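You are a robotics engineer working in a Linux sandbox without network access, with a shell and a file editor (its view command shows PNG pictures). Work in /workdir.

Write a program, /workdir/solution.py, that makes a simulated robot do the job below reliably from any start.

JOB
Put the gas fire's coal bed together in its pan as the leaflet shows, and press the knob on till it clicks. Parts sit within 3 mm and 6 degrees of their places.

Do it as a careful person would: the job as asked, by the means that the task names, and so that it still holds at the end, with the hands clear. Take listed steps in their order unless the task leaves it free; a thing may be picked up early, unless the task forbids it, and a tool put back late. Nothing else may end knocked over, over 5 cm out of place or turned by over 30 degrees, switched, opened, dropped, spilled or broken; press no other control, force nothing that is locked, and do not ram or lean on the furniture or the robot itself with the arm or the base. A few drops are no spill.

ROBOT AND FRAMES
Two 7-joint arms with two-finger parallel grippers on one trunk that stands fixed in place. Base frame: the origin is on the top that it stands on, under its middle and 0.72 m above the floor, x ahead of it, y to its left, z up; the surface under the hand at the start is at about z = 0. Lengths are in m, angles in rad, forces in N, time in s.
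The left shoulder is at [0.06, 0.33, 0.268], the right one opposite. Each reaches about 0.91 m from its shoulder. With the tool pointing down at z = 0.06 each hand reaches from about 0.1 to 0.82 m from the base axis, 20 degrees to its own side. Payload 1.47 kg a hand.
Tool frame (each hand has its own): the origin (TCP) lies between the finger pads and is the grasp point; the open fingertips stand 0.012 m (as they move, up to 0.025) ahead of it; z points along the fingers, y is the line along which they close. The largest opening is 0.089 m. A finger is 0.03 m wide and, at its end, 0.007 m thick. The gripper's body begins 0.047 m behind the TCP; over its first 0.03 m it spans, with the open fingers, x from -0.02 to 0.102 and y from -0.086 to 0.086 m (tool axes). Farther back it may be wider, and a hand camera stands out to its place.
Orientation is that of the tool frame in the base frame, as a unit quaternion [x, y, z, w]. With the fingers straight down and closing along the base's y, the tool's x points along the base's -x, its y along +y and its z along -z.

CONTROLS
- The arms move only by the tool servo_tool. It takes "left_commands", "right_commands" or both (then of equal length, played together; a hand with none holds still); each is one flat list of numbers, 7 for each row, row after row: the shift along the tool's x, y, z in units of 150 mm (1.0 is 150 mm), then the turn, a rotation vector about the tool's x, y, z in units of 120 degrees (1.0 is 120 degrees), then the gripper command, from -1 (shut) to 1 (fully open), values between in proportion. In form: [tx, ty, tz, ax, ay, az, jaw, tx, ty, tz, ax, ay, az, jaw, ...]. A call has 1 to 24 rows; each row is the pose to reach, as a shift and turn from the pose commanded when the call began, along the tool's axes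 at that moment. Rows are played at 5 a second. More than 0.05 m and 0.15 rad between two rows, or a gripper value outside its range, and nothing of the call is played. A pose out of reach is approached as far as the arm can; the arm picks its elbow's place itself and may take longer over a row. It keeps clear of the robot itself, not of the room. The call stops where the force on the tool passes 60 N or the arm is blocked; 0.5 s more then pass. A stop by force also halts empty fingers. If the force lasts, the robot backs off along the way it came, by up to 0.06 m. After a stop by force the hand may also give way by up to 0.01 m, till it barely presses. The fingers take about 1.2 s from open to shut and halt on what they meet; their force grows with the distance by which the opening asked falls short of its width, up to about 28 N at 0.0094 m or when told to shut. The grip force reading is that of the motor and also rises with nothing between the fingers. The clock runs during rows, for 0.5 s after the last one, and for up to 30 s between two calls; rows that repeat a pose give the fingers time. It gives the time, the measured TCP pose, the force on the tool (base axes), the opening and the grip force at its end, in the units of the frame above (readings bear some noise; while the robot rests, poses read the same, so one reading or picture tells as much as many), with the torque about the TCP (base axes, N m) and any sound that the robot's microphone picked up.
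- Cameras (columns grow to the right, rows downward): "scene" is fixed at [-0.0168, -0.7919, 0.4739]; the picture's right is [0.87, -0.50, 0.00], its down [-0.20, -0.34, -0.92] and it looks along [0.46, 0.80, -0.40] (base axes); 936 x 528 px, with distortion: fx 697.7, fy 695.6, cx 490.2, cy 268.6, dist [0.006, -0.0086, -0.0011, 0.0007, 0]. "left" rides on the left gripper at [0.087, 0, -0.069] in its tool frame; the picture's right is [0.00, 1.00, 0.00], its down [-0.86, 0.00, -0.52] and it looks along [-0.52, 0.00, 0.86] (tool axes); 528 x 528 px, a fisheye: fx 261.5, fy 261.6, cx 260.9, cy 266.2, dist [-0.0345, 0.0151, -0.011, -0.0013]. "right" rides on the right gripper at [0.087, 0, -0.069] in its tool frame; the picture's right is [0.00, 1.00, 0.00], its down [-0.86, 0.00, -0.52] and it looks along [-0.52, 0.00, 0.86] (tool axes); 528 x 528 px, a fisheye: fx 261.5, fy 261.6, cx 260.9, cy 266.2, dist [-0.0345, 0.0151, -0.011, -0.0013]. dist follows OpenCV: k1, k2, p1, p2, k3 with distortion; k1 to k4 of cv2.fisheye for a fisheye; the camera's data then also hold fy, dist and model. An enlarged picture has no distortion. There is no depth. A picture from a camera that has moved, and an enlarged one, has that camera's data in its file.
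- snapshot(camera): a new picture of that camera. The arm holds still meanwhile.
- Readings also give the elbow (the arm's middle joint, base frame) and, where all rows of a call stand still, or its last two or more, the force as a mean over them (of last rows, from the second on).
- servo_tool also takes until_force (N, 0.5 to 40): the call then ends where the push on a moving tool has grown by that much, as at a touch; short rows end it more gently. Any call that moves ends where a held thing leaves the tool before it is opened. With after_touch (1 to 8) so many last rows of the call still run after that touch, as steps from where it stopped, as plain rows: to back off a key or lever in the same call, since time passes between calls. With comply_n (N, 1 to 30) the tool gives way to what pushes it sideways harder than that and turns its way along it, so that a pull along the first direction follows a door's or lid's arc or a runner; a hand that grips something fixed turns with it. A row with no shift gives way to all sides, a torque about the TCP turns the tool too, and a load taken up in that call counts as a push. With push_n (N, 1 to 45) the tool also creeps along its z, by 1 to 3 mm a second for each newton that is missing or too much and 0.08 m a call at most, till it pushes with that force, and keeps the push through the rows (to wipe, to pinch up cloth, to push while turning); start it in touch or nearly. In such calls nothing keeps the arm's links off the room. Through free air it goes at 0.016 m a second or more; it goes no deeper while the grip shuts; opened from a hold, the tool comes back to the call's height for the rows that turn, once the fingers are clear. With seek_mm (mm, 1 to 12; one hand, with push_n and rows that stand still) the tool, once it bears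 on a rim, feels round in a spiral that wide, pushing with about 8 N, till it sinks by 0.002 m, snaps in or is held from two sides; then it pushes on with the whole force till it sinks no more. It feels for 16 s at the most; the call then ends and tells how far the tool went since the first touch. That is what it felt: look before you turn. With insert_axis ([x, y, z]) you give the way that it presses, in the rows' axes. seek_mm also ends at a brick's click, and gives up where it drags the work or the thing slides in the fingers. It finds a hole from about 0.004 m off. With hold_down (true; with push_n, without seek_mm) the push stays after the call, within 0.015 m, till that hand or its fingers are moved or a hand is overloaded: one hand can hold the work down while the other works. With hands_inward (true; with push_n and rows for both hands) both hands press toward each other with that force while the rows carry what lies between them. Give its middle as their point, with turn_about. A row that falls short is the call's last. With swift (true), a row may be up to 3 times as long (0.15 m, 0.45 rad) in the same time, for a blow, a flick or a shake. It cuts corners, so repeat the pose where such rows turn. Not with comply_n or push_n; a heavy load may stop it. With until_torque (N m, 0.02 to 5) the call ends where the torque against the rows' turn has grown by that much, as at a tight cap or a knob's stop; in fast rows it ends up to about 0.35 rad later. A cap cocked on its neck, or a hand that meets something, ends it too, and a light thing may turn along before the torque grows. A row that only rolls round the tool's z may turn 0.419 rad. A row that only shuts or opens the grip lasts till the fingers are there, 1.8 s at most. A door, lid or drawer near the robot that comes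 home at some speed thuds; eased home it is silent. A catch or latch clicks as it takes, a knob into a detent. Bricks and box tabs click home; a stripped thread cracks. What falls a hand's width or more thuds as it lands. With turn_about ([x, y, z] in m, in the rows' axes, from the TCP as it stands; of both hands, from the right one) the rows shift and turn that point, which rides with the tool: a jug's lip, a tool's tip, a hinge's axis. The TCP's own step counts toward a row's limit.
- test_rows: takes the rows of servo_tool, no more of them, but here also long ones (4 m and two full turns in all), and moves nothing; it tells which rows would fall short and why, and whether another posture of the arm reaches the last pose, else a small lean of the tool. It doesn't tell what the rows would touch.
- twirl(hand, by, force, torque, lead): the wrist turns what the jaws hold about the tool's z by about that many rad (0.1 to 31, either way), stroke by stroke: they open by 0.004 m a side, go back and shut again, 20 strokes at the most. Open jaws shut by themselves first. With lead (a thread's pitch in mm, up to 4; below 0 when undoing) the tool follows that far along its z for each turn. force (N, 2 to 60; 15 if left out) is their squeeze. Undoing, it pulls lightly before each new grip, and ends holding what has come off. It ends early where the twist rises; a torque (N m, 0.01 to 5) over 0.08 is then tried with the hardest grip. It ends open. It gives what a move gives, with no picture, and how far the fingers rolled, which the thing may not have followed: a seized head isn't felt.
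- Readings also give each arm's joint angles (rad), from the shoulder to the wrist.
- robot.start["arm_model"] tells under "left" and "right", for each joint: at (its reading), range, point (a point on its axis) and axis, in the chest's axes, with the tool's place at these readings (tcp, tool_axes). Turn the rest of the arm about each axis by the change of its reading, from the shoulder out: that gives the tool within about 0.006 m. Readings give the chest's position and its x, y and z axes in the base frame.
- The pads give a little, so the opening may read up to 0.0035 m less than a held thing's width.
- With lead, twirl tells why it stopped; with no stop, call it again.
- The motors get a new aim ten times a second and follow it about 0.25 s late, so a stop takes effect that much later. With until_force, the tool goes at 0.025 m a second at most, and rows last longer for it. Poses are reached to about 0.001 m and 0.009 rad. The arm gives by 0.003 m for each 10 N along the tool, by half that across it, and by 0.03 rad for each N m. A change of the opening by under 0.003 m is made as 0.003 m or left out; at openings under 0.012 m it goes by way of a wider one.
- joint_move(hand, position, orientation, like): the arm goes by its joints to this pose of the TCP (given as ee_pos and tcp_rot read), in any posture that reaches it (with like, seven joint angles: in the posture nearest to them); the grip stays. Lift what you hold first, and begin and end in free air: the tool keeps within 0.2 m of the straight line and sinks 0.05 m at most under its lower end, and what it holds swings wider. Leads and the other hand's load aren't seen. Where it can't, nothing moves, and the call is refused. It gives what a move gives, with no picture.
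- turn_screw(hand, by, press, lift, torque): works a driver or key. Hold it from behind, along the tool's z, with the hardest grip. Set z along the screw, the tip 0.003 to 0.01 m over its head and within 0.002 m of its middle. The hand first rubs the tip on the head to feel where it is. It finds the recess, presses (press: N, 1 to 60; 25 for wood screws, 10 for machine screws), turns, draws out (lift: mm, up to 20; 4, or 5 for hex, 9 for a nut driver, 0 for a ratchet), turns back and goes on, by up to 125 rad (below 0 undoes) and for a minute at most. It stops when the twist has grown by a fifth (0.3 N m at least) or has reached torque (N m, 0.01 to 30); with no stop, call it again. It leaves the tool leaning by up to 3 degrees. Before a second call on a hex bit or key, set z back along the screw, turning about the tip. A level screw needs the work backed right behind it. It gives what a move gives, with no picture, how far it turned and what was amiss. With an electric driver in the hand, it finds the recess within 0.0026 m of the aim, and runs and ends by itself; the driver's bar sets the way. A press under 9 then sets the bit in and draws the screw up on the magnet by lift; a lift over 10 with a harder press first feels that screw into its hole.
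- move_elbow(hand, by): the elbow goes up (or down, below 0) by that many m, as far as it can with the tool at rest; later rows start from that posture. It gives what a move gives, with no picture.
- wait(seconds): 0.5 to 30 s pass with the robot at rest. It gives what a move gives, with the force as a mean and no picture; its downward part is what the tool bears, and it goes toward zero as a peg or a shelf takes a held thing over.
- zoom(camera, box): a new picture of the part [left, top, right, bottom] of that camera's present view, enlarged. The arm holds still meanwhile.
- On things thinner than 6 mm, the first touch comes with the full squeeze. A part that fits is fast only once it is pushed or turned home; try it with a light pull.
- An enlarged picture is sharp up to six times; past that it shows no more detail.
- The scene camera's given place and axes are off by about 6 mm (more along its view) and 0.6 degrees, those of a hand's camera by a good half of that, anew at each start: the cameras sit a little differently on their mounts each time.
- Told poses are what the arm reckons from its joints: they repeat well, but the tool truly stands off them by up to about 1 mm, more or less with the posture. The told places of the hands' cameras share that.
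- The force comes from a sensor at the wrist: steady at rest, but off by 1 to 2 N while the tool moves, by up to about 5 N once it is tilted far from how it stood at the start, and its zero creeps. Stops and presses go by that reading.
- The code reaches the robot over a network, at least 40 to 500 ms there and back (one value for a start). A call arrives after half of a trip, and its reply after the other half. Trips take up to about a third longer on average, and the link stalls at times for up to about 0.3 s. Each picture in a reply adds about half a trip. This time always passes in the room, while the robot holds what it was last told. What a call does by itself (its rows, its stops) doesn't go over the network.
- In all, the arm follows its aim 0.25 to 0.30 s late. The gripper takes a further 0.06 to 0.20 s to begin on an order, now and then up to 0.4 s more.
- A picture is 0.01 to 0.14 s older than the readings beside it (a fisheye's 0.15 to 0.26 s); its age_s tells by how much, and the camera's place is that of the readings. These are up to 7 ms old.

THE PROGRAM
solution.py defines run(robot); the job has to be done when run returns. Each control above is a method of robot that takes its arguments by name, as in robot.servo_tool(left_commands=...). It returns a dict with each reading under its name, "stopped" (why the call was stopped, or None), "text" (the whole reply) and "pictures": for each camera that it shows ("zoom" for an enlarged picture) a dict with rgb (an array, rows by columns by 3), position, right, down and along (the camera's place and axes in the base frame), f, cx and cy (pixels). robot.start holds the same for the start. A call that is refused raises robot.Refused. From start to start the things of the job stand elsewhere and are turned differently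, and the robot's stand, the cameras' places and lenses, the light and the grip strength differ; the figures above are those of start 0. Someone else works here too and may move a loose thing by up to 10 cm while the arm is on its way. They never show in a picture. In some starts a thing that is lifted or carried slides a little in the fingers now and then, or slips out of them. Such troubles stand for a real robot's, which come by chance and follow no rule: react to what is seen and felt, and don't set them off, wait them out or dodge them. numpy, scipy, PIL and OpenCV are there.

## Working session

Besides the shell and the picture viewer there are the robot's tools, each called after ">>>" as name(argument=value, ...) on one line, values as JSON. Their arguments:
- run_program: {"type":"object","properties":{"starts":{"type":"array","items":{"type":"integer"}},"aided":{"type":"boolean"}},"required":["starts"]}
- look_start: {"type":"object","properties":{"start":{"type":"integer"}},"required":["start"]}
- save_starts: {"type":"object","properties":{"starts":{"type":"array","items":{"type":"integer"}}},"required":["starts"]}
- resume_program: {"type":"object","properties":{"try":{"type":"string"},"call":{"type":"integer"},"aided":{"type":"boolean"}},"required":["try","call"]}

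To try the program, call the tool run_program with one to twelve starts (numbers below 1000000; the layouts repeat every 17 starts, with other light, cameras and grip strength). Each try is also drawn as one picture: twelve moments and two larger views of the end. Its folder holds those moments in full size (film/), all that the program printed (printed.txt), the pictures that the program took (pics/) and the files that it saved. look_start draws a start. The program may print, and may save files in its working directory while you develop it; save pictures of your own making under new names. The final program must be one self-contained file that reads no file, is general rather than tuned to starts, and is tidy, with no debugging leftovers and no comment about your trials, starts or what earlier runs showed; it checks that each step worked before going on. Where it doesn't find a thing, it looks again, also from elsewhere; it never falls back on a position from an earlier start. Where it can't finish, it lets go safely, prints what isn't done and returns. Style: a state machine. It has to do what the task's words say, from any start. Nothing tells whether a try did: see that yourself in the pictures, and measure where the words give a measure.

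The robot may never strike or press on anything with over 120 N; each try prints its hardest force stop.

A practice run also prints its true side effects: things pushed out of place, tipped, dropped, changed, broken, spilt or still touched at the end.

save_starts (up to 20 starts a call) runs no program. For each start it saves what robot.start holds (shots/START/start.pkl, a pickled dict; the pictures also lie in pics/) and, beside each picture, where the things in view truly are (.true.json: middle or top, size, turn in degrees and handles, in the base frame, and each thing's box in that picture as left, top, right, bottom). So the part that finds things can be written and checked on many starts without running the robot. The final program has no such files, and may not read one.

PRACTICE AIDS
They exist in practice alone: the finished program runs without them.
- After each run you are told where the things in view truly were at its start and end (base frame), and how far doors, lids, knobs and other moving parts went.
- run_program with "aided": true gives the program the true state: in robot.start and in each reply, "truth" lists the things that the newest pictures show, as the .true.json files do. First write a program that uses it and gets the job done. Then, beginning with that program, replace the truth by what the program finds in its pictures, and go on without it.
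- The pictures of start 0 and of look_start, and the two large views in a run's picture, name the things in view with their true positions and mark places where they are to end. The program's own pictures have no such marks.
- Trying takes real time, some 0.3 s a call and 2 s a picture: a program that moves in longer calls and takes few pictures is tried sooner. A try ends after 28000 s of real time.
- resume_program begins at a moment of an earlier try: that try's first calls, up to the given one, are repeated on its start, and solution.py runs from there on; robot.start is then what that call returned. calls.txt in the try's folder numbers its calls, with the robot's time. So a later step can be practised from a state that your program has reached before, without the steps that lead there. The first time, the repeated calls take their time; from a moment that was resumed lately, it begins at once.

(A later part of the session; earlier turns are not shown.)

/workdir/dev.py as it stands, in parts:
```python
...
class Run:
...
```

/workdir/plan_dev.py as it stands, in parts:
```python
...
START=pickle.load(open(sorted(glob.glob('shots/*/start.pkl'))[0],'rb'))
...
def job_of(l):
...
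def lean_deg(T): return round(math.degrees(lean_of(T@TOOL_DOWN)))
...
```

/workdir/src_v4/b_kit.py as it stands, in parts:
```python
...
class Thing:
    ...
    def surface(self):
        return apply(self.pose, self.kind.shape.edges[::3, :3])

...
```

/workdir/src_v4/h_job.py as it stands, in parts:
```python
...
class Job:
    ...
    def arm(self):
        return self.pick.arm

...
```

```bash
cd /workdir && python rep.py 038 > b1.txt; grep -v -E "test_rows|travel failed" b1.txt | cut -c1-190 | awk '/start177/{skip=1} /start178/{skip=1} /start179/{skip=0} /start17[0-6]/{skip=0} !skip' | head -120
```

```text
== 038_start170 END ok calls 599 pics 116 t 1136 cpu 186  {'grasp': 11, 'insert': 10, 'lost': 1, 'look_again': 1, 'locate': 1, 'set_down': 1, 'press': 1}
   CHOSE valve knob | CHOSE valve knob left step None cost 2.6 lean 25 width 0.034 open 0.054
   carry valve knob | GOAL table 43.8 yaw -120 tilt 0
   align side cheek | held 0.87 slid [ 0.9 -0.3 5. ] [0.2 4.5 0. ] err [ 3.1 -0.2 -0.7] tilt 3/0 dyaw 1
   align side cheek | held 0.86 slid [ 0.6 -0.1 5.1] [0.2 4.7 0.1] err [ 2.3 0. -1.3] tilt 3/0 dyaw -1
   lift brass fret | held 0.81 slid [1.6 0. 3.2] [ 0.1 1.3 -0.1] err [ 0.2 0.1 -4.6] tilt 1/0 dyaw 0
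   carry brass fret | DROP brass fret row 6 of 14 at [302. -83. 154.] call 302
   carry brass fret | not held 0.0
   lost brass fret | TRUTH [([0.302, -0.09, 0.054], [0.25, 0.01, 0.073], -87.0, 11)]
   seek brass fret | closer brass fret 0.76 at [301. -90. 53.] lean 11 err [-1. -0.4 -0.6] tilt 11/11 dyaw -0 call 342
   seek brass fret | HUNT brass fret brass fret 0.76 at [301. -90. 53.] lean 11 err [-1. -0.4 -0.6] tilt 11/11 dyaw -0
   lift brass fret | held 0.88 slid [ 1.4 -0.6 -2.2] [ 0.2 -3.9 0.7] err [0.8 2.2 3.5] tilt 16/11 dyaw -0
   press valve knob | push 45 left [0.3075, 0.3223, 0.09] [1.0, -0.002, 0.003, -0.002] [0.2, -0.9, 45.5]
== 038_start171 END ok calls 740 pics 145 t 1171 cpu 221  {'grasp': 13, 'insert': 10, 'lost': 2, 'look_again': 2, 'locate': 2, 'set_down': 1, 'press': 1}
   take_stock call 67 | closer cheek rack 0.59 at [ 145. -109. 2.] lean 0 err [-0.3 0.7 -1.5] tilt 0/0 dyaw 0 call 75
   align side cheek | held 0.90 slid [ 3.2 -0.2 -2.8] [ 1.1 2.1 -0.1] err [ 4. 0.6 -0.2] tilt 3/1 dyaw 0
   carry brass fret | DROP brass fret row 4 of 15 at [392. -49. 176.] call 302
   carry brass fret | HEARD thud call 303
   carry brass fret | not held 0.0
   lost brass fret | TRUTH [([0.393, -0.047, 0.049], [0.25, 0.01, 0.073], -99.0, 1)]
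   seek brass fret | closer brass fret 0.64 at [393. -46. 48.] lean 2 err [-0.4 1.2 -1.1] tilt 2/1 dyaw 0 call 342
   seek brass fret | HUNT brass fret brass fret 0.64 at [393. -46. 48.] lean 2 err [-0.4 1.2 -1.1] tilt 2/1 dyaw 0
   put_back brass fret | STOPPED call 357 stopped in row 9 (left hand): the force on the tool changed by as much as was asked; the commanded p
   locate brass fret | closer brass fret 0.64 at [392. -46. 49.] lean 1 err [-0.6 1.2 -0.3] tilt 1/1 dyaw 1 call 380
   carry valve knob | DROP valve knob row 3 of 8 at [252. 356. 118.] call 529
   carry valve knob | HEARD thud call 530
   carry valve knob | not held 0.0
   lost valve knob | TRUTH [([0.185, 0.462, 0.003], [0.034, 0.034, 0.022], -82.0, 180)]
   seek valve knob | closer valve knob 0.86 at [184. 462. 2.] lean 180 err [-0.7 -0.3 -1.3] tilt 180/180 dyaw -92 call 569
   seek valve knob | HUNT valve knob valve knob 0.86 at [184. 462. 2.] lean 180 err [-0.7 -0.3 -1.3] tilt 180/180 dyaw -92
   carry valve knob | GOAL table 67.1 yaw 173 tilt 91
   locate valve knob | closer valve knob 0.76 at [429. 534. 8.] lean 90 err [-0.4 0. -0.2] tilt 90/88 dyaw 180 call 656
   press valve knob | push 45 left [0.3629, 0.3923, 0.0821] [0.992, 0.129, 0.001, -0.003] [1.9, 2.0, 42.2]
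== 038_start172 END ok calls 624 pics 118 t 1205 cpu 202  {'grasp': 12, 'insert': 9, 'lost': 1, 'look_again': 1, 'locate': 2, 'set_down': 2, 'press': 1}
   take_stock call 66 | closer cheek rack 0.58 at [ 264. -403. 2.] lean 0 err [-0.8 0.4 -1.1] tilt 0/0 dyaw -0 call 78
   carry moulded coal | DROP moulded coal row 2 of 24 at [ 563. -260. 104.] call 369
   carry moulded coal | not held 0.0
   lost moulded coal | TRUTH [([0.408, 0.162, 0.079], [0.047, 0.047, 0.042], -79.0, 0), ([0.417, 0.097, 0.079], [0.047, 0.047, 0.042], -82.0, 0), ([0.566, -0.101, 0.012], [0.047, 0.04
   seek moulded coal | closer moulded coal 0.87 at [ 566. -102. 11.] lean 94 err [-0.2 -0.4 -0.7] tilt 94/94 dyaw -0 call 412
   seek moulded coal | HUNT moulded coal moulded coal 0.87 at [ 566. -102. 11.] lean 94 err [-0.2 -0.4 -0.7] tilt 94/94 dyaw -0
   lift moulded coal | held 0.82 slid [-0.4 -0.2 0.5] [ 0.6 2.7 -1.4] err [ 0.6 -1. -0.1] tilt 98/94 dyaw -2
   carry moulded coal | GOAL table 59.8 yaw -111 tilt 59
   set_down moulded coa | held 0.74 slid [-0.6 -0.1 1. ] [-0.6 2.1 -0.9] err [ 0.1 0.1 -0. ] tilt 58/55 dyaw -2
   locate moulded coal | closer moulded coal 0.85 at [184. -84. 11.] lean 94 err [-0. 0.1 -0.8] tilt 94/94 dyaw 1 call 456
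   lift moulded coal | held 0.92 slid [ 0.4 -0.3 -1.4] [-1.2 2.7 -0.4] err [ 0.1 -0.7 0.7] tilt 91/94 dyaw 2
   carry moulded coal | GOAL table 52.4 yaw -102 tilt 30
   set_down moulded coa | held 0.93 slid [ 0.6 -0.4 -1.3] [-1.1 3.3 -1.2] err [-0.2 0.5 1. ] tilt 30/34 dyaw -0
   set_down moulded coa | STOPPED call 482 stopped in row 10 (left hand): the arm was blocked (forearm on something outside); the commanded pos
   press valve knob | push 45 left [0.3062, 0.2603, 0.0823] [0.992, -0.13, 0.001, -0.001] [-1.0, -0.7, 44.1]
== 038_start173 END there is no way to take the side cheek to its place calls 410 pics 83 t 811 cpu 261  {'grasp': 5, 'insert': 6, 'lost': 1, 'look_again': 1, 'locate': 1, 'set_down': 1}
   insert burner plaque | -> release miss 3
   carry side cheek | DROP side cheek row 5 of 34 at [ 257. -445. 193.] call 232
   carry side cheek | HEARD thud call 233
   carry side cheek | not held 0.0
   lost side cheek | TRUTH [([0.204, -0.36, 0.053], [0.014, 0.104, 0.1], -113.0, 0), ([0.331, -0.537, 0.002], [0.014, 0.104, 0.1], 149.0, 90)]
   seek side cheek | closer side cheek 0.75 at [ 332. -537. 1.] lean 90 err [ 1.1 -0.3 -1.1] tilt 90/90 dyaw -148 call 274
   seek side cheek | HUNT side cheek side cheek 0.75 at [ 332. -537. 1.] lean 90 err [ 1.1 -0.3 -1.1] tilt 90/90 dyaw -148
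   put_back side cheek | STOPPED call 288 stopped in row 3 (right hand): the force on the tool changed by as much as was asked; the commanded
   carry side cheek | GOAL table 45.7 yaw 67 tilt 0
   seek side cheek | closer side cheek 0.77 at [ 332. -537. 1.] lean 90 err [ 1.1 -0.1 -1.1] tilt 90/90 dyaw 120 call 372
   seek side cheek | HUNT side cheek side cheek 0.77 at [ 332. -537. 1.] lean 90 err [ 1.1 -0.1 -1.1] tilt 90/90 dyaw 120
   seek side cheek | closer side cheek 0.76 at [ 332. -537. 1.] lean 90 err [ 1.1 -0.1 -1.1] tilt 90/90 dyaw 136 call 407
   seek side cheek | HUNT side cheek side cheek 0.76 at [ 332. -537. 1.] lean 90 err [ 1.1 -0.1 -1.1] tilt 90/90 dyaw 136
== 038_start174 END ok calls 745 pics 145 t 1334 cpu 178  {'grasp': 11, 'insert': 12, 'lost': 2, 'look_again': 2, 'press': 1}
   find_pan call 9 | HUNT leaflet leaflet 0.44 at [ 488. -938. 128.] lean 0
   carry burner plaque | DROP burner plaque row 3 of 19 at [346. 472. 96.] call 280
   carry burner plaque | not held 0.0
   lost burner plaque | TRUTH [([0.348, 0.478, 0.009], [0.2, 0.038, 0.026], -21.0, 0)]
   seek burner plaque | HUNT burner plaque burner plaque 0.92 at [347. 478. 8.] lean 0 err [-0.7 0.2 -1.3] tilt 0/0 dyaw 0
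   insert burner plaque | -> release miss 3
   carry coal support | DROP coal support row 5 of 18 at [483. 500. 110.] call 377
   carry coal support | HEARD thud call 378
   carry coal support | not held 0.0
   lost coal support | TRUTH [([0.49, 0.508, 0.021], [0.2, 0.05, 0.05], -38.0, 0)]
   seek coal support | HUNT coal support coal support 0.79 at [490. 508. 20.] lean 0 err [-0. -0.2 -1.3] tilt 0/0 dyaw -0
   press valve knob | push 45 left [0.4196, 0.3724, 0.0866] [0.992, 0.127, 0.001, 0.0] [0.6, 0.0, 45.3]
== 038_start175 END ok calls 1106 pics 238 t 1874 cpu 480  {'grasp': 15, 'insert': 9, 'lost': 3, 'look_again': 5, 'locate': 3, 'hand_over': 2, 'set_down': 1, 'press': 1}
   take_stock call 67 | closer cheek rack 0.59 at [ 229. -550. 1.] lean 0 err [ 1.1 -0.2 -0.8] tilt 0/0 dyaw -0 call 107
   carry coal support | HEARD thud call 237
   carry coal support | STOPPED call 237 stopped in row 7 (left hand): the held thing left the tool; the commanded pose is now the measured o
   carry coal support | not held 0.0
   lost coal support | TRUTH [([0.331, 0.141, 0.016], [0.2, 0.05, 0.05], -40.0, 0)]
   seek coal support | HUNT coal support coal support 0.69 at [331. 141. 15.] lean 0 err [ 0.5 0.2 -0.9] tilt 0/0 dyaw -0
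   carry side cheek | DROP side cheek row 1 of 16 at [ 231. -580. 105.] call 363
   carry side cheek | not held 0.0
   lost side cheek | TRUTH [([0.442, -0.046, 0.059], [0.014, 0.104, 0.1], -89.0, 0), ([0.229, -0.581, 0.049], [0.014, 0.104, 0.1], -86.0, 0)]
   seek side cheek | HUNT side cheek side cheek 0.72 at [ 230. -581. 48.] lean 0 err [ 0.9 0.2 -0.8] tilt 0/0 dyaw -0
   lift brass fret | held 0.82 slid [ 0.5 -0.4 5.6] [-0. 1.5 0. ] err [ 0.4 0.2 -6. ] tilt 2/0 dyaw -0
   carry brass fret | DROP brass fret row 6 of 14 at [ 397. -379. 146.] call 447
   carry brass fret | not held 0.0
   lost brass fret | TRUTH [([0.34, -0.364, 0.011], [0.25, 0.01, 0.073], 9.0, 122)]
   seek brass fret | closer brass fret 0.38 at [ 341. -377. 22.] lean 17 err [ 0.5 -12.8 11.4] tilt 17/122 dyaw 1 call 510
   seek brass fret | closer brass fret 0.43 at [ 342. -362. -9.] lean 83 err [ 2. 1.8 -19.8] tilt 83/122 dyaw 0 call 531
   seek brass fret | closer brass fret 0.42 at [ 344. -376. 1.] lean 7 err [ 4.4 -11.7 -9.6] tilt 7/122 dyaw 0 call 553
   seek brass fret | closer brass fret 0.72 at [ 340. -363. 10.] lean 121 err [ 0.2 1.1 -0.6] tilt 121/122 dyaw 0 call 586
   seek brass fret | HUNT brass fret brass fret 0.72 at [ 340. -363. 10.] lean 121 err [ 0.2 1.1 -0.6] tilt 121/122 dyaw 0
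   lift brass fret | STOPPED call 627 stopped in row 4 (left hand): the held thing left the tool; the commanded pose is now the measured o
   put_down brass fret | STOPPED call 628 stopped in row 7 (left hand): the force on the tool changed by as much as was asked; the commanded p
   locate brass fret | closer brass fret 0.37 at [ 340. -367. 15.] lean 128 err [-0.2 8.2 3.5] tilt 128/122 dyaw -4 call 655
   locate brass fret | TRUTH [([0.34, -0.375, 0.011], [0.25, 0.01, 0.073], 15.0, 122)]
   seek brass fret | closer brass fret 0.75 at [ 341. -374. 11.] lean 121 err [ 1. 1.1 -0.4] tilt 121/122 dyaw 0 call 688
   seek brass fret | HUNT brass fret brass fret 0.75 at [ 341. -374. 11.] lean 121 err [ 1. 1.1 -0.4] tilt 121/122 dyaw 0
   lift brass fret | STOPPED call 728 stopped in row 4 (left hand): the held thing left the tool; the commanded pose is now the measured o
   put_down brass fret | STOPPED call 729 stopped in row 10 (left hand): the force on the tool changed by as much as was asked; the commanded
   locate brass fret | closer brass fret 0.30 at [ 345. -380. -0.] lean 130 err [-4.4 9.2 3.7] tilt 130/90 dyaw -5 call 756
   locate brass fret | TRUTH [([0.349, -0.389, -0.004], [0.25, 0.01, 0.073], 20.0, 90)]
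   seek brass fret | closer brass fret 0.73 at [ 349. -388. -5.] lean 90 err [ 0.4 1.3 -0.7] tilt 90/90 dyaw -0 call 789
   seek brass fret | HUNT brass fret brass fret 0.73 at [ 349. -388. -5.] lean 90 err [ 0.4 1.3 -0.7] tilt 90/90 dyaw -0
   carry brass fret | GOAL hand 37.5 yaw -83 tilt 46
   hand_over brass fret | TAKE FAILED left 0.03
   carry brass fret | GOAL hand 37.5 yaw -80 tilt 46
   lift moulded coal | held 0.46 slid [ 0.2 -0.4 0. ] [0.6 2. 1.5] err [-0.3 -0.1 -0.4] tilt 2/0 dyaw -2
   carry moulded coal | held 0.46 slid [ 0.7 -0.2 -0.3] [0.6 2.1 1.7] err [-0.2 0.3 0.1] tilt 2/0 dyaw -3
   carry moulded coal | held 0.47 slid [ 1. -0.1 -0.6] [0.5 2.1 2.3] err [-0.1 0.5 0.5] tilt 2/0 dyaw -3
   carry moulded coal | held 0.48 slid [ 0.4 -0.3 -0.1] [0.7 1.7 2. ] err [-0.3 0. -0.2] tilt 2/0 dyaw -3
   carry moulded coal | held 0.45 slid [ 0.2 -0.3 0.1] [0.6 1.7 1.6] err [-0.3 -0.2 -0.5] tilt 2/0 dyaw -2
   carry moulded coal | held 0.47 slid [ 0.7 -0.2 -0.3] [0.6 1.9 2.1] err [-0.3 0.2 0. ] tilt 2/0 dyaw -2
   carry moulded coal | GOAL table 41.7 yaw -2 tilt 0
   press valve knob | push 45 right [0.381, 0.0133, 0.0814] [0.925, 0.38, 0.003, 0.0] [1.7, 1.6, 44.2]
== 038_start176 END ok calls 698 pics 138 t 1241 cpu 230  {'grasp': 12, 'insert': 9, 'lost': 2, 'look_again': 2, 'locate': 1, 'set_down': 1, 'press': 1}
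```

```bash
cd /workdir && grep -v -E "test_rows|travel failed" b1.txt | cut -c1-170 | awk '/start17[0-578]/{skip=1} /start17[69]/{skip=0} !skip' | head -40; echo; sed -n 1,30p runs/038_start174/dev.txt | cut -c1-200; echo; grep -n -B12 -A6 "forearm" runs/038_start172/dev.txt | cut -c1-200
```

```text
== 038_start176 END ok calls 698 pics 138 t 1241 cpu 230  {'grasp': 12, 'insert': 9, 'lost': 2, 'look_again': 2, 'locate': 1, 'set_down': 1, 'press': 1}
   take_stock call 67 | closer cheek rack 0.55 at [ 220. -444. 4.] lean 0 err [-0.7 -0.3 -0.3] tilt 0/0 dyaw -0 call 87
   put_back side cheek | STOPPED call 231 stopped in row 7 (right hand): the force on the tool changed by as much as was asked; the commanded
   carry brass fret | DROP brass fret row 6 of 17 at [ 387. -189. 179.] call 297
   carry brass fret | not held 0.0
   lost brass fret | TRUTH [([0.382, -0.203, 0.05], [0.25, 0.01, 0.073], -85.0, 1)]
   seek brass fret | closer brass fret 0.61 at [ 382. -202. 51.] lean 1 err [-0.3 0.7 0.5] tilt 1/1 dyaw 0 call 337
   seek brass fret | HUNT brass fret brass fret 0.61 at [ 382. -202. 51.] lean 1 err [-0.3 0.7 0.5] tilt 1/1 dyaw 0
   carry valve knob | DROP valve knob row 5 of 15 at [183. 112. 148.] call 500
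   carry valve knob | HEARD thud call 501
   carry valve knob | not held 0.0
   lost valve knob | TRUTH [([0.168, 0.161, 0.01], [0.034, 0.034, 0.022], -154.0, 86)]
   seek valve knob | closer valve knob 0.72 at [169. 160. 10.] lean 86 err [ 1. -1. 0.4] tilt 86/86 dyaw -177 call 542
   seek valve knob | HUNT valve knob valve knob 0.72 at [169. 160. 10.] lean 86 err [ 1. -1. 0.4] tilt 86/86 dyaw -177
   carry valve knob | GOAL table 56.8 yaw 152 tilt 48
   press valve knob | push 45 left [0.3408, 0.2396, 0.0841] [0.992, -0.129, 0.003, 0.0] [1.9, -0.8, 43.1]
== 038_start179 END ok calls 880 pics 171 t 1436 cpu 229  {'grasp': 15, 'insert': 11, 'lost': 3, 'look_again': 3, 'locate': 3, 'set_down': 3, 'press': 1}
   CHOSE valve knob | CHOSE valve knob left step None cost 3.4 lean 25 width 0.034 open 0.054
   carry valve knob | GOAL table 46.0 yaw -174 tilt 0
   align brass fret | held 0.91 slid [-0. -0.3 4.1] [0. 1.4 0.2] err [ 0.7 0.4 -5.4] tilt 2/1 dyaw 0
   align brass fret | held 0.92 slid [ 0. -0.4 4.2] [0. 1.7 0.1] err [ 0.9 -0.3 -5.4] tilt 0/1 dyaw 0
   carry moulded coal | DROP moulded coal row 2 of 13 at [423. 108. 108.] call 380
   carry moulded coal | not held 0.0
   lost moulded coal | TRUTH [([0.388, 0.14, 0.018], [0.047, 0.047, 0.042], -130.0, 72), ([0.452, 0.021, 0.019], [0.047, 0.047, 0.042], -12.0, 0), ([0.542, -0.074, 0.019]
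   seek moulded coal | closer moulded coal 0.73 at [389. 140. 17.] lean 72 err [ 0.6 0.4 -0.5] tilt 72/72 dyaw -1 call 421
   seek moulded coal | HUNT moulded coal moulded coal 0.73 at [389. 140. 17.] lean 72 err [ 0.6 0.4 -0.5] tilt 72/72 dyaw -1
   lift moulded coal | held 0.77 slid [-1.5 -0.1 1.4] [ 3.1 -7.9 1.3] err [-0.5 -3.1 -2.6] tilt 79/72 dyaw -10
   carry moulded coal | GOAL table 57.3 yaw -58 tilt 32
   carry moulded coal | DROP moulded coal row 4 of 35 at [542. -74. 178.] call 561
   carry moulded coal | HEARD thud call 562
   carry moulded coal | not held 0.0
   lost moulded coal | TRUTH [([0.32, 0.367, 0.085], [0.047, 0.047, 0.042], -67.0, 0), ([0.346, 0.308, 0.085], [0.047, 0.047, 0.042], -63.0, 0), ([0.465, -0.135, 0.017], 
   seek moulded coal | closer moulded coal 0.86 at [ 465. -135. 16.] lean 122 err [ 0.2 -0.3 -0.8] tilt 122/123 dyaw -0 call 600
   seek moulded coal | HUNT moulded coal moulded coal 0.86 at [ 465. -135. 16.] lean 122 err [ 0.2 -0.3 -0.8] tilt 122/123 dyaw -0
   carry moulded coal | GOAL table 52.5 yaw -140 tilt 31
   locate moulded coal | closer moulded coal 0.84 at [481. 30. 18.] lean 61 err [ 0.4 0.3 -1.2] tilt 61/62 dyaw -2 call 645
   carry valve knob | DROP valve knob row 1 of 31 at [191. 50. 77.] call 697
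   carry valve knob | not held 0.0
   lost valve knob | TRUTH [([0.193, 0.061, 0.014], [0.034, 0.034, 0.022], 130.0, 86)]
   seek valve knob | closer valve knob 0.78 at [194. 60. 15.] lean 85 err [ 0.7 -0.6 0.9] tilt 85/86 dyaw -0 call 738

start call 0 t 0 cpu 0
find_pan call 9 t 24 cpu 0
    guesses burner pan 1 []
    guesses burner pan 1 [(0.82, [441, 219, 24], 0), (0.76, [432, 159, 24], 0), (0.59, [434, 176, 24], 0)]
    guesses burner pan 1 [(0.62, [441, 219, 23], 0), (0.49, [431, 159, 24], 0), (0.45, [445, 249, 25], 0)]
    guesses burner pan 1 [(0.32, [501, -905, 36], 0)]
    guesses burner pan 1 []
    guesses burner pan 1 [(0.69, [440, 219, 23], 0), (0.41, [431, 159, 25], 0), (0.34, [436, 191, 24], 0)]
    guesses burner pan 1 [(0.82, [441, 219, 24], 0), (0.76, [432, 159, 24], 0), (0.59, [434, 176, 24], 0)]
    guesses leaflet 6 [(0.39, [636, 214, 129], 0), (0.35, [651, 233, 126], 0), (0.3, [695, 309, 128], 0)]
    guesses leaflet 3 [(0.26, [543, 42, 128], 0), (0.31, [504, -922, 127], 0), (0.25, [530, -831, 128], 0)]
    guesses leaflet 3 [(0.39, [636, 215, 129], 0), (0.34, [652, 234, 126], 0), (0.33, [695, 309, 129], 0)]
    guesses leaflet 5 [(0.91, [660, 228, 130], 0), (0.31, [675, 260, 127], 0), (0.3, [693, 236, 127], 0)]
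    guesses leaflet 5 []
    guesses leaflet 3 [(0.37, [683, 156, 128], 0), (0.29, [663, 189, 127], 0), (0.44, [488, -938, 128], 0)]
    HUNT leaflet leaflet 0.44 at [ 488. -938.  128.] lean 0 
calibrate call 118 t 219 cpu 27
    calib right True [-4.2  2.3  4.1] [-0.9 -1.7  1.1] err [-0.7 -0.5 -2.3] tilt 0/0 dyaw -0
      joint_move right 135 None
    calib left True [ 0.  -2.6  2.8] [-1.6 -0.6  0.6] err [-0.5  0.3 -1.6] tilt 0/0 dyaw -0
take_stock call 149 t 290 cpu 28
    guesses burner plaque 12 [(0.72, [335, 487, 8], 0), (0.39, [360, 481, 8], 0), (0.36, [592, 305, 10], 0)]
    guesses coal support 12 [(0.76, [449, 574, 19], 0), (0.38, [468, 565, 19], 0), (0.36, [427, 582, 19], 0)]
    guesses fret stand 12 [(0.68, [371, -113, 6], 0), (0.45, [378, -62, 7], 0), (0.36, [367, -140, 7], 0)]
    guesses cheek rack 12 [(0.54, [174, -101, 4], 0), (0.35, [622, 241, 6], 0), (0.3, [481, 654, 10], 0)]
    closer cheek rack 0.65 at [ 175. -100.    6.] lean 0 err [-0.4  0.  -1.3] tilt 0/0 dyaw -0 call 157
    guesses side cheek 12 [(0.61, [172, -71, 52], 0), (0.55, [177, -131, 51], 0), (0.3, [177, -131, 51], 0)]
    closer side cheek 0.68 at [172. -70.  53.] lean 0 err [-0.  -0.2 -1.3] tilt 0/0 dyaw -0 call 177
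    guesses side cheek 12 [(0.55, [177, -131, 51], 0), (0.3, [177, -131, 51], 0)]
      test_rows 186 left hand would fall short: row 11, 12, 13 (row 11: the arm would meet the other arm; short by 0.005 m and 0.052 rad; no clear posture reaches the last pose fro

206-      test_rows 462 left hand would fall short: row 11, 12, 13, 14, 15, 16, 17, 18, 19, 20, 21, 22 (row 11: the arm would meet the other arm; short by 0.012 m and 0.035 rad; anothe
207-CHOSE moulded coal left step 7 cost 0.8 lean 0 width 0.046 open 0.066
208-approach moulded coal call 463 t 936 cpu 185
209-    recheck True err [ 0.4  0.1 -0.8] tilt 93/94 dyaw 1
210-grasp moulded coal call 469 t 951 cpu 185
211-    recheck True err [ 0.  -1.  -0.8] tilt 92/94 dyaw 1
212-lift moulded coal call 474 t 960 cpu 185
213-    held 0.92 slid [ 0.4 -0.3 -1.4] [-1.2  2.7 -0.4] err [ 0.1 -0.7  0.7] tilt 91/94 dyaw 2
214-carry moulded coal call 477 t 963 cpu 186
215-    GOAL table 52.4 yaw -102 tilt 30
216-set_down moulded coal call 479 t 968 cpu 186
217-    held 0.93 slid [ 0.6 -0.4 -1.3] [-1.1  3.3 -1.2] err [-0.2  0.5  1. ] tilt 30/34 dyaw -0
218:      STOPPED call 482 stopped in row 10 (left hand): the arm was blocked (forearm on something outside); the commanded pos
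219-locate moulded coal call 484 t 976 cpu 186
220-    closer moulded coal 0.88 at [160. -91.  12.] lean 0 err [ 0.8 -0.1 -0.9] tilt 0/0 dyaw -1 call 493
221-      joint_move left 498 None
222-CHOSE moulded coal right step 7 cost 0.7 lean 0 width 0.046 open 0.066
223-approach moulded coal call 499 t 1009 cpu 190
224-    recheck True err [ 0.6  0.  -0.9] tilt 0/0 dyaw -1
```

```bash
cd /workdir && for d in runs/03[078]_*; do echo $d $(grep -m1 "guesses leaflet" $d/dev.txt | cut -c20-150); done; grep -h "release miss" runs/03[078]_*/dev.txt | sort | uniq -c; grep -l "forearm\|upper arm\|was blocked" runs/*/dev.txt
```

```text
runs/030_start149 6 [(0.7, [575, 356, 121], 0), (0.35, [643, 537, 120], 0), (0.35, [632, 498, 121], 0)]
runs/030_start153 6 [(0.65, [576, 268, 133], 0), (0.34, [570, 307, 132], 0), (0.26, [548, 262, 132], 0)]
runs/030_start162 6 [(0.76, [529, 350, 131], 0), (0.76, [529, 350, 131], 0), (0.29, [405, -662, 130], 0)]
runs/030_start163 6 [(0.71, [623, 291, 122], 0), (0.26, [604, 302, 119], 0)]
runs/030_start165 6 [(0.67, [569, 294, 123], 0), (0.33, [566, 333, 122], 0), (0.3, [414, -949, 124], 0)]
runs/030_start166 6 [(0.59, [576, 356, 123], 0), (0.35, [575, 396, 123], 0), (0.29, [557, 344, 123], 0)]
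runs/037_start154 6 [(0.76, [659, 131, 123], 0), (0.75, [659, 131, 124], 0), (0.3, [711, -3, 124], 0)]
runs/037_start155 6 [(0.68, [589, 161, 123], 0), (0.27, [523, -660, 122], 0), (0.29, [515, -750, 123], 0)]
runs/037_start156 6 [(0.56, [596, 126, 127], 0), (0.41, [616, 158, 124], 0), (0.29, [506, 160, 126], 0)]
runs/037_start157 6 [(0.34, [646, 235, 128], 0), (0.33, [685, 126, 127], 0), (0.25, [655, 207, 127], 0)]
runs/037_start158 6 [(0.46, [645, -104, 122], 0), (0.36, [512, -916, 122], 0), (0.28, [378, -901, 124], 0)]
runs/037_start159 6 [(0.56, [640, 80, 127], 0), (0.32, [612, 87, 124], 0), (0.28, [642, 43, 123], 0)]
runs/037_start160 6 [(0.6, [603, 25, 131], 0), (0.34, [602, 65, 131], 0), (0.32, [660, 56, 132], 0)]
runs/037_start161 6 [(0.66, [595, 45, 127], 0), (0.38, [607, -44, 127], 0), (0.29, [597, 27, 127], 0)]
runs/037_start163 6 [(0.71, [623, 291, 121], 0), (0.26, [605, 301, 119], 0)]
runs/037_start164 6 [(0.61, [626, 166, 114], 0), (0.4, [618, 167, 115], 0), (0.26, [713, 34, 117], 0)]
runs/037_start167 6 [(0.52, [643, 43, 131], 0), (0.31, [629, 47, 130], 0)]
runs/037_start168 6 [(0.58, [607, 156, 127], 0), (0.27, [611, 196, 129], 0), (0.27, [509, -778, 126], 0)]
runs/038_start170 6 [(0.69, [575, 269, 130], 0), (0.34, [557, 376, 130], 0), (0.28, [545, 262, 130], 0)]
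runs/038_start171 6 [(0.84, [658, 131, 123], 0), (0.34, [712, -4, 124], 0), (0.3, [581, 145, 123], 0)]
runs/038_start172 6 [(0.63, [591, 162, 123], 0), (0.27, [603, 189, 122], 0), (0.41, [301, 955, 122], 0)]
runs/038_start173 6 [(0.54, [601, 123, 127], 0), (0.32, [611, 156, 127], 0), (0.26, [601, 113, 127], 0)]
runs/038_start174 6 [(0.39, [636, 214, 129], 0), (0.35, [651, 233, 126], 0), (0.3, [695, 309, 128], 0)]
runs/038_start175 6 [(0.72, [648, -103, 125], 0), (0.31, [501, -910, 127], 0), (0.27, [437, -919, 123], 0)]
runs/038_start176 6 [(0.84, [640, 78, 126], 0), (0.35, [613, 85, 125], 0), (0.3, [532, -785, 126], 0)]
runs/038_start177 6 [(0.54, [604, 26, 131], 0), (0.35, [605, -14, 131], 0), (0.34, [604, 40, 132], 0)]
runs/038_start178 6 [(0.55, [594, 45, 127], 0), (0.33, [591, 83, 127], 0), (0.3, [604, -11, 127], 0)]
runs/038_start179 6 [(0.81, [528, 351, 130], 0), (0.33, [520, 389, 129], 0)]
    212     -> release miss 0
     14     -> release miss 1
      8     -> release miss 3
runs/027_start150/dev.txt
runs/038_start172/dev.txt
```

```bash
cd /workdir && grep -B3 "was blocked" runs/027_start150/dev.txt | cut -c1-200; cat > t50.py <<'EOF'
from plan_dev import *
np.set_printoptions(precision=3,suppress=True,linewidth=200)
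def joints(h,q):
    m=START['arm_model'][h]; P=np.array(m['point']+[m['tcp']],float); A=np.array(m['axis'],float)
    for i in range(7):
        Rm=cv2.Rodrigues(A[i]*(q[i]-m['at'][i]))[0]; P[i+1:]=(P[i+1:]-P[i])@Rm.T+P[i]; A[i+1:]=A[i+1:]@Rm.T
    return P+START['chest position'],A
if __name__=='__main__':
    R=Run('038_start172'); l=[l for l in R.log if l['n']<=482][-1]; job,sc,cur=job_of(l); arm=job.arms[0]
    P,A=joints('left',l['st']['left_joint angles']); print(P,A,arm.tool,lean_deg(arm.tool),sep='\n')
    seg=np.vstack([P[i]+(P[i+1]-P[i])*np.linspace(0,1,10)[:,None] for i in (3,4,5)])
    for t in sc.things: print(t.kind.name,t.middle,'%.3f'%np.linalg.norm(t.surface[:,None]-seg,axis=2).min())
    T=pickle.load(open('layouts.pkl','rb'))
    for i in range(17): print(i,[(t['centre'],t['yaw']) for t in T[i] if t['name']=='gas fire leaflet'])
EOF
python t50.py
```

```text
      joint_move right 441 None
    guesses side cheek 3 [(0.51, [494, 58, 86], 35), (0.51, [410, 785, 39], 95), (0.37, [519, 110, 40], 34)]
    closer side cheek 0.21 at [494.  56.  89.] lean 27 err [ 57.3 -95.7  21.9] tilt 27/0 dyaw -91 call 474
      STOPPED call 492 stopped in row 16 (left hand): the arm was blocked (hand on something outside); the commanded pose i
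      travel failed left [ 0.56  0.83  0.15 -0.38  0.01  1.47] [ 0.57  1.02  0.14 -0.3  -0.01  1.6 ] call 492
      STOPPED call 494 stopped in row 7 (left hand): the arm was blocked (hand on something outside); the commanded pose is
[[ 0.06   0.33   0.268]
 [ 0.06   0.33   0.268]
 [ 0.313  0.427  0.379]
 [ 0.339  0.39   0.352]
 [ 0.218  0.143  0.133]
 [ 0.218  0.143  0.133]
 [ 0.227  0.021  0.119]
 [ 0.165 -0.094  0.046]]
[[ 0.     0.    -1.   ]
 [-0.357  0.934  0.   ]
 [-0.865 -0.331 -0.378]
 [ 0.094  0.633 -0.768]
 [ 0.544  0.614  0.572]
 [ 0.643  0.133 -0.754]
 [ 0.413  0.769  0.488]]
[[-0.232 -0.88  -0.414  0.164]
 [-0.43   0.475 -0.768 -0.094]
 [ 0.872 -0.    -0.489  0.046]
 [ 0.     0.     0.     1.   ]]
61
burner pan [0.371 0.121 0.021] 0.119
leaflet [0.59  0.162 0.125] 0.299
burner plaque [0.358 0.089 0.03 ] 0.144
coal support [0.417 0.097 0.041] 0.174
fret stand [ 0.43  -0.232  0.002] 0.245
cheek rack [ 0.266 -0.402  0.002] 0.368
side cheek [0.373 0.215 0.059] 0.140
side cheek [ 0.41  -0.026  0.06 ] 0.154
brass fret [0.311 0.082 0.046] 0.101
moulded coal [0.408 0.162 0.08 ] 0.169
moulded coal [0.416 0.097 0.081] 0.176
valve knob [0.199 0.258 0.002] 0.157
moulded coal [ 0.183 -0.084  0.036] 0.118
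0 [([0.576, 0.269, 0.132], -81.0)]
1 [([0.66, 0.131, 0.124], -100.0)]
2 [([0.591, 0.162, 0.124], -89.0)]
3 [([0.598, 0.126, 0.128], -89.0)]
4 [([0.661, 0.227, 0.129], -97.0)]
5 [([0.647, -0.104, 0.123], -94.0)]
6 [([0.64, 0.08, 0.126], -92.0)]
7 [([0.605, 0.027, 0.132], -89.0)]
8 [([0.595, 0.045, 0.128], -82.0)]
9 []
10 [([0.623, 0.292, 0.123], -95.0)]
11 [([0.619, 0.167, 0.124], -95.0)]
12 [([0.571, 0.293, 0.123], -86.0)]
13 [([0.576, 0.358, 0.123], -89.0)]
14 [([0.646, 0.042, 0.132], -94.0)]
15 [([0.608, 0.158, 0.129], -94.0)]
16 [([0.624, 0.332, 0.124], -90.0)]
```

```bash
cd /workdir && for d in runs/03[078]_*; do grep -B1 -E "release miss [1-9]" $d/dev.txt | grep -v "^--" | paste - - | awk -v d=$d '{print d,$2,$3,$NF}'; done | sort -k2 ; sed -n 32,66p runs/038_start173/dev.txt | cut -c1-150; grep -n -A22 "held 0.46 slid \[ 0.2 -0.4" runs/038_start175/dev.txt | cut -c1-170 | head -40
```

```text
runs/030_start162 brass fret 1
runs/037_start163 brass fret 1
runs/037_start154 burner plaque 1
runs/037_start155 burner plaque 1
runs/038_start178 burner plaque 1
runs/038_start179 burner plaque 1
runs/030_start153 burner plaque 3
runs/038_start173 burner plaque 3
runs/038_start174 burner plaque 3
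runs/037_start168 coal support 1
runs/030_start153 coal support 3
runs/030_start163 coal support 3
runs/037_start154 coal support 3
runs/037_start163 coal support 3
runs/030_start149 side cheek 1
runs/037_start158 side cheek 1
runs/037_start161 side cheek 1
runs/038_start170 side cheek 1
runs/038_start171 side cheek 1
runs/037_start168 valve knob 1
runs/038_start179 valve knob 1
runs/030_start162 valve knob 3
CHOSE burner plaque left step 0 cost 1.1 lean 0 width 0.038 open 0.058
approach burner plaque call 137 t 326 cpu 99
    recheck True err [ 0.1  0.5 -1. ] tilt 0/0 dyaw -0
grasp burner plaque call 142 t 334 cpu 99
    recheck True err [-0.   0.2 -1. ] tilt 0/0 dyaw -0
lift burner plaque call 147 t 342 cpu 100
    held 0.89 slid [-1.   0.2 -0.6] [-0.   0.  -0.1] err [-0.3  0.6 -0.9] tilt 0/1 dyaw -0
carry burner plaque call 150 t 346 cpu 100
    GOAL seat 5.1 yaw 180 tilt 0
align burner plaque call 152 t 351 cpu 100
    held 0.96 slid [-1.1 -0.  -1.6] [-0.  -0.1 -0.1] err [ 0.4  0.8 -0.3] tilt 0/1 dyaw -0
    pan True 0.93 err [ 0.3  1.5 -1.3] tilt 0/0 dyaw -0
    held 0.96 slid [-1.1  0.  -1.3] [-0.1 -0.1 -0.1] err [0.3 0.8 0.3] tilt 0/1 dyaw -0
    pan True 0.91 err [ 0.2  1.4 -1.4] tilt 0/0 dyaw -0
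insert burner plaque call 158 t 357 cpu 101
    -> align miss 1
align burner plaque call 161 t 361 cpu 101
    held 0.96 slid [-1.   0.  -1.2] [-0.1  0.1 -0.1] err [ 0.2  1.4 -0.3] tilt 0/0 dyaw -0
    pan True 0.90 err [ 0.2  1.4 -1.4] tilt 0/0 dyaw -0
insert burner plaque call 164 t 364 cpu 101
    -> align miss 2
align burner plaque call 167 t 368 cpu 101
    held 0.94 slid [-1.2  0.1 -1.2] [-0.1  0.2 -0. ] err [ 0.3  1.2 -0.5] tilt 0/0 dyaw -0
    pan True 0.89 err [ 0.3  1.5 -1.5] tilt 0/0 dyaw -0
insert burner plaque call 170 t 371 cpu 101
    -> align miss 3
align burner plaque call 173 t 375 cpu 101
    held 0.96 slid [-1.   0.2 -1.7] [-0.1  0.1 -0.1] err [-0.3  0.6  0.5] tilt 0/0 dyaw -0
    pan True 0.89 err [ 0.1  1.2 -1.2] tilt 0/0 dyaw -0
insert burner plaque call 176 t 378 cpu 102
    -> release miss 3
check burner plaque call 180 t 384 cpu 102
    pan True 0.91 err [ 0.   1.4 -1.3] tilt 0/0 dyaw -0
    sits True burner plaque 0.91 [-0.5  0.7  1. ] 0.2 deg err [0.1 1.3 0.1] tilt 0/0 dyaw -0
CHOSE coal support left step 1 cost 2.7 lean 0 width 0.050 open 0.070
351:    held 0.46 slid [ 0.2 -0.4  0. ] [0.6 2.  1.5] err [-0.3 -0.1 -0.4] tilt 2/0 dyaw -2
352-carry moulded coal call 966 t 1668 cpu 438
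353-      travel failed right [ 0.52 -0.01  0.05  0.35  0.02  1.63] [ 0.42  0.24  0.13  0.01 -0.31  0.08] call 966
354-    held 0.46 slid [ 0.7 -0.2 -0.3] [0.6 2.1 1.7] err [-0.2  0.3  0.1] tilt 2/0 dyaw -3
355-      travel failed right [ 0.52 -0.01  0.05  0.35  0.02  1.63] [ 0.42  0.23  0.13  0.23 -0.22  0.87] call 968
356-    held 0.47 slid [ 1.  -0.1 -0.6] [0.5 2.1 2.3] err [-0.1  0.5  0.5] tilt 2/0 dyaw -3
357-      travel failed right [ 0.52 -0.01  0.05  0.35  0.02  1.63] [ 0.42  0.24  0.13 -0.08 -0.3  -0.17] call 970
358-    held 0.48 slid [ 0.4 -0.3 -0.1] [0.7 1.7 2. ] err [-0.3  0.  -0.2] tilt 2/0 dyaw -3
359-      travel failed right [ 0.52 -0.01  0.05  0.35  0.02  1.63] [ 0.45 -0.29  0.05 -0.   -0.32  0.07] call 972
360-    held 0.45 slid [ 0.2 -0.3  0.1] [0.6 1.7 1.6] err [-0.3 -0.2 -0.5] tilt 2/0 dyaw -2
361-      travel failed right [ 0.52 -0.01  0.05  0.35  0.02  1.63] [ 0.45 -0.29  0.05 -0.16 -0.28 -0.47] call 974
362-    held 0.47 slid [ 0.7 -0.2 -0.3] [0.6 1.9 2.1] err [-0.3  0.2  0. ] tilt 2/0 dyaw -2
363-    GOAL table 41.7 yaw -2 tilt 0
364-set_down moulded coal call 978 t 1712 cpu 469
365-    held 0.93 slid [ 1.5  0.2 -1.5] [0.6 1.5 0.4] err [1.2 0.6 0.6] tilt 1/2 dyaw -1
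366-locate moulded coal call 983 t 1720 cpu 469
367-    closer moulded coal 0.92 at [ 490. -460.   11.] lean 0 err [ 0.9  0.9 -0.7] tilt 0/0 dyaw -1 call 991
368-CHOSE moulded coal right step 7 cost 0.0 lean 0 width 0.046 open 0.066
369-approach moulded coal call 992 t 1728 cpu 471
370-    recheck True err [ 0.7  0.9 -0.7] tilt 0/0 dyaw 1
371-grasp moulded coal call 996 t 1734 cpu 472
372-    recheck True err [ 0.8  0.5 -0.7] tilt 0/0 dyaw -2
373-lift moulded coal call 1001 t 1742 cpu 472
```

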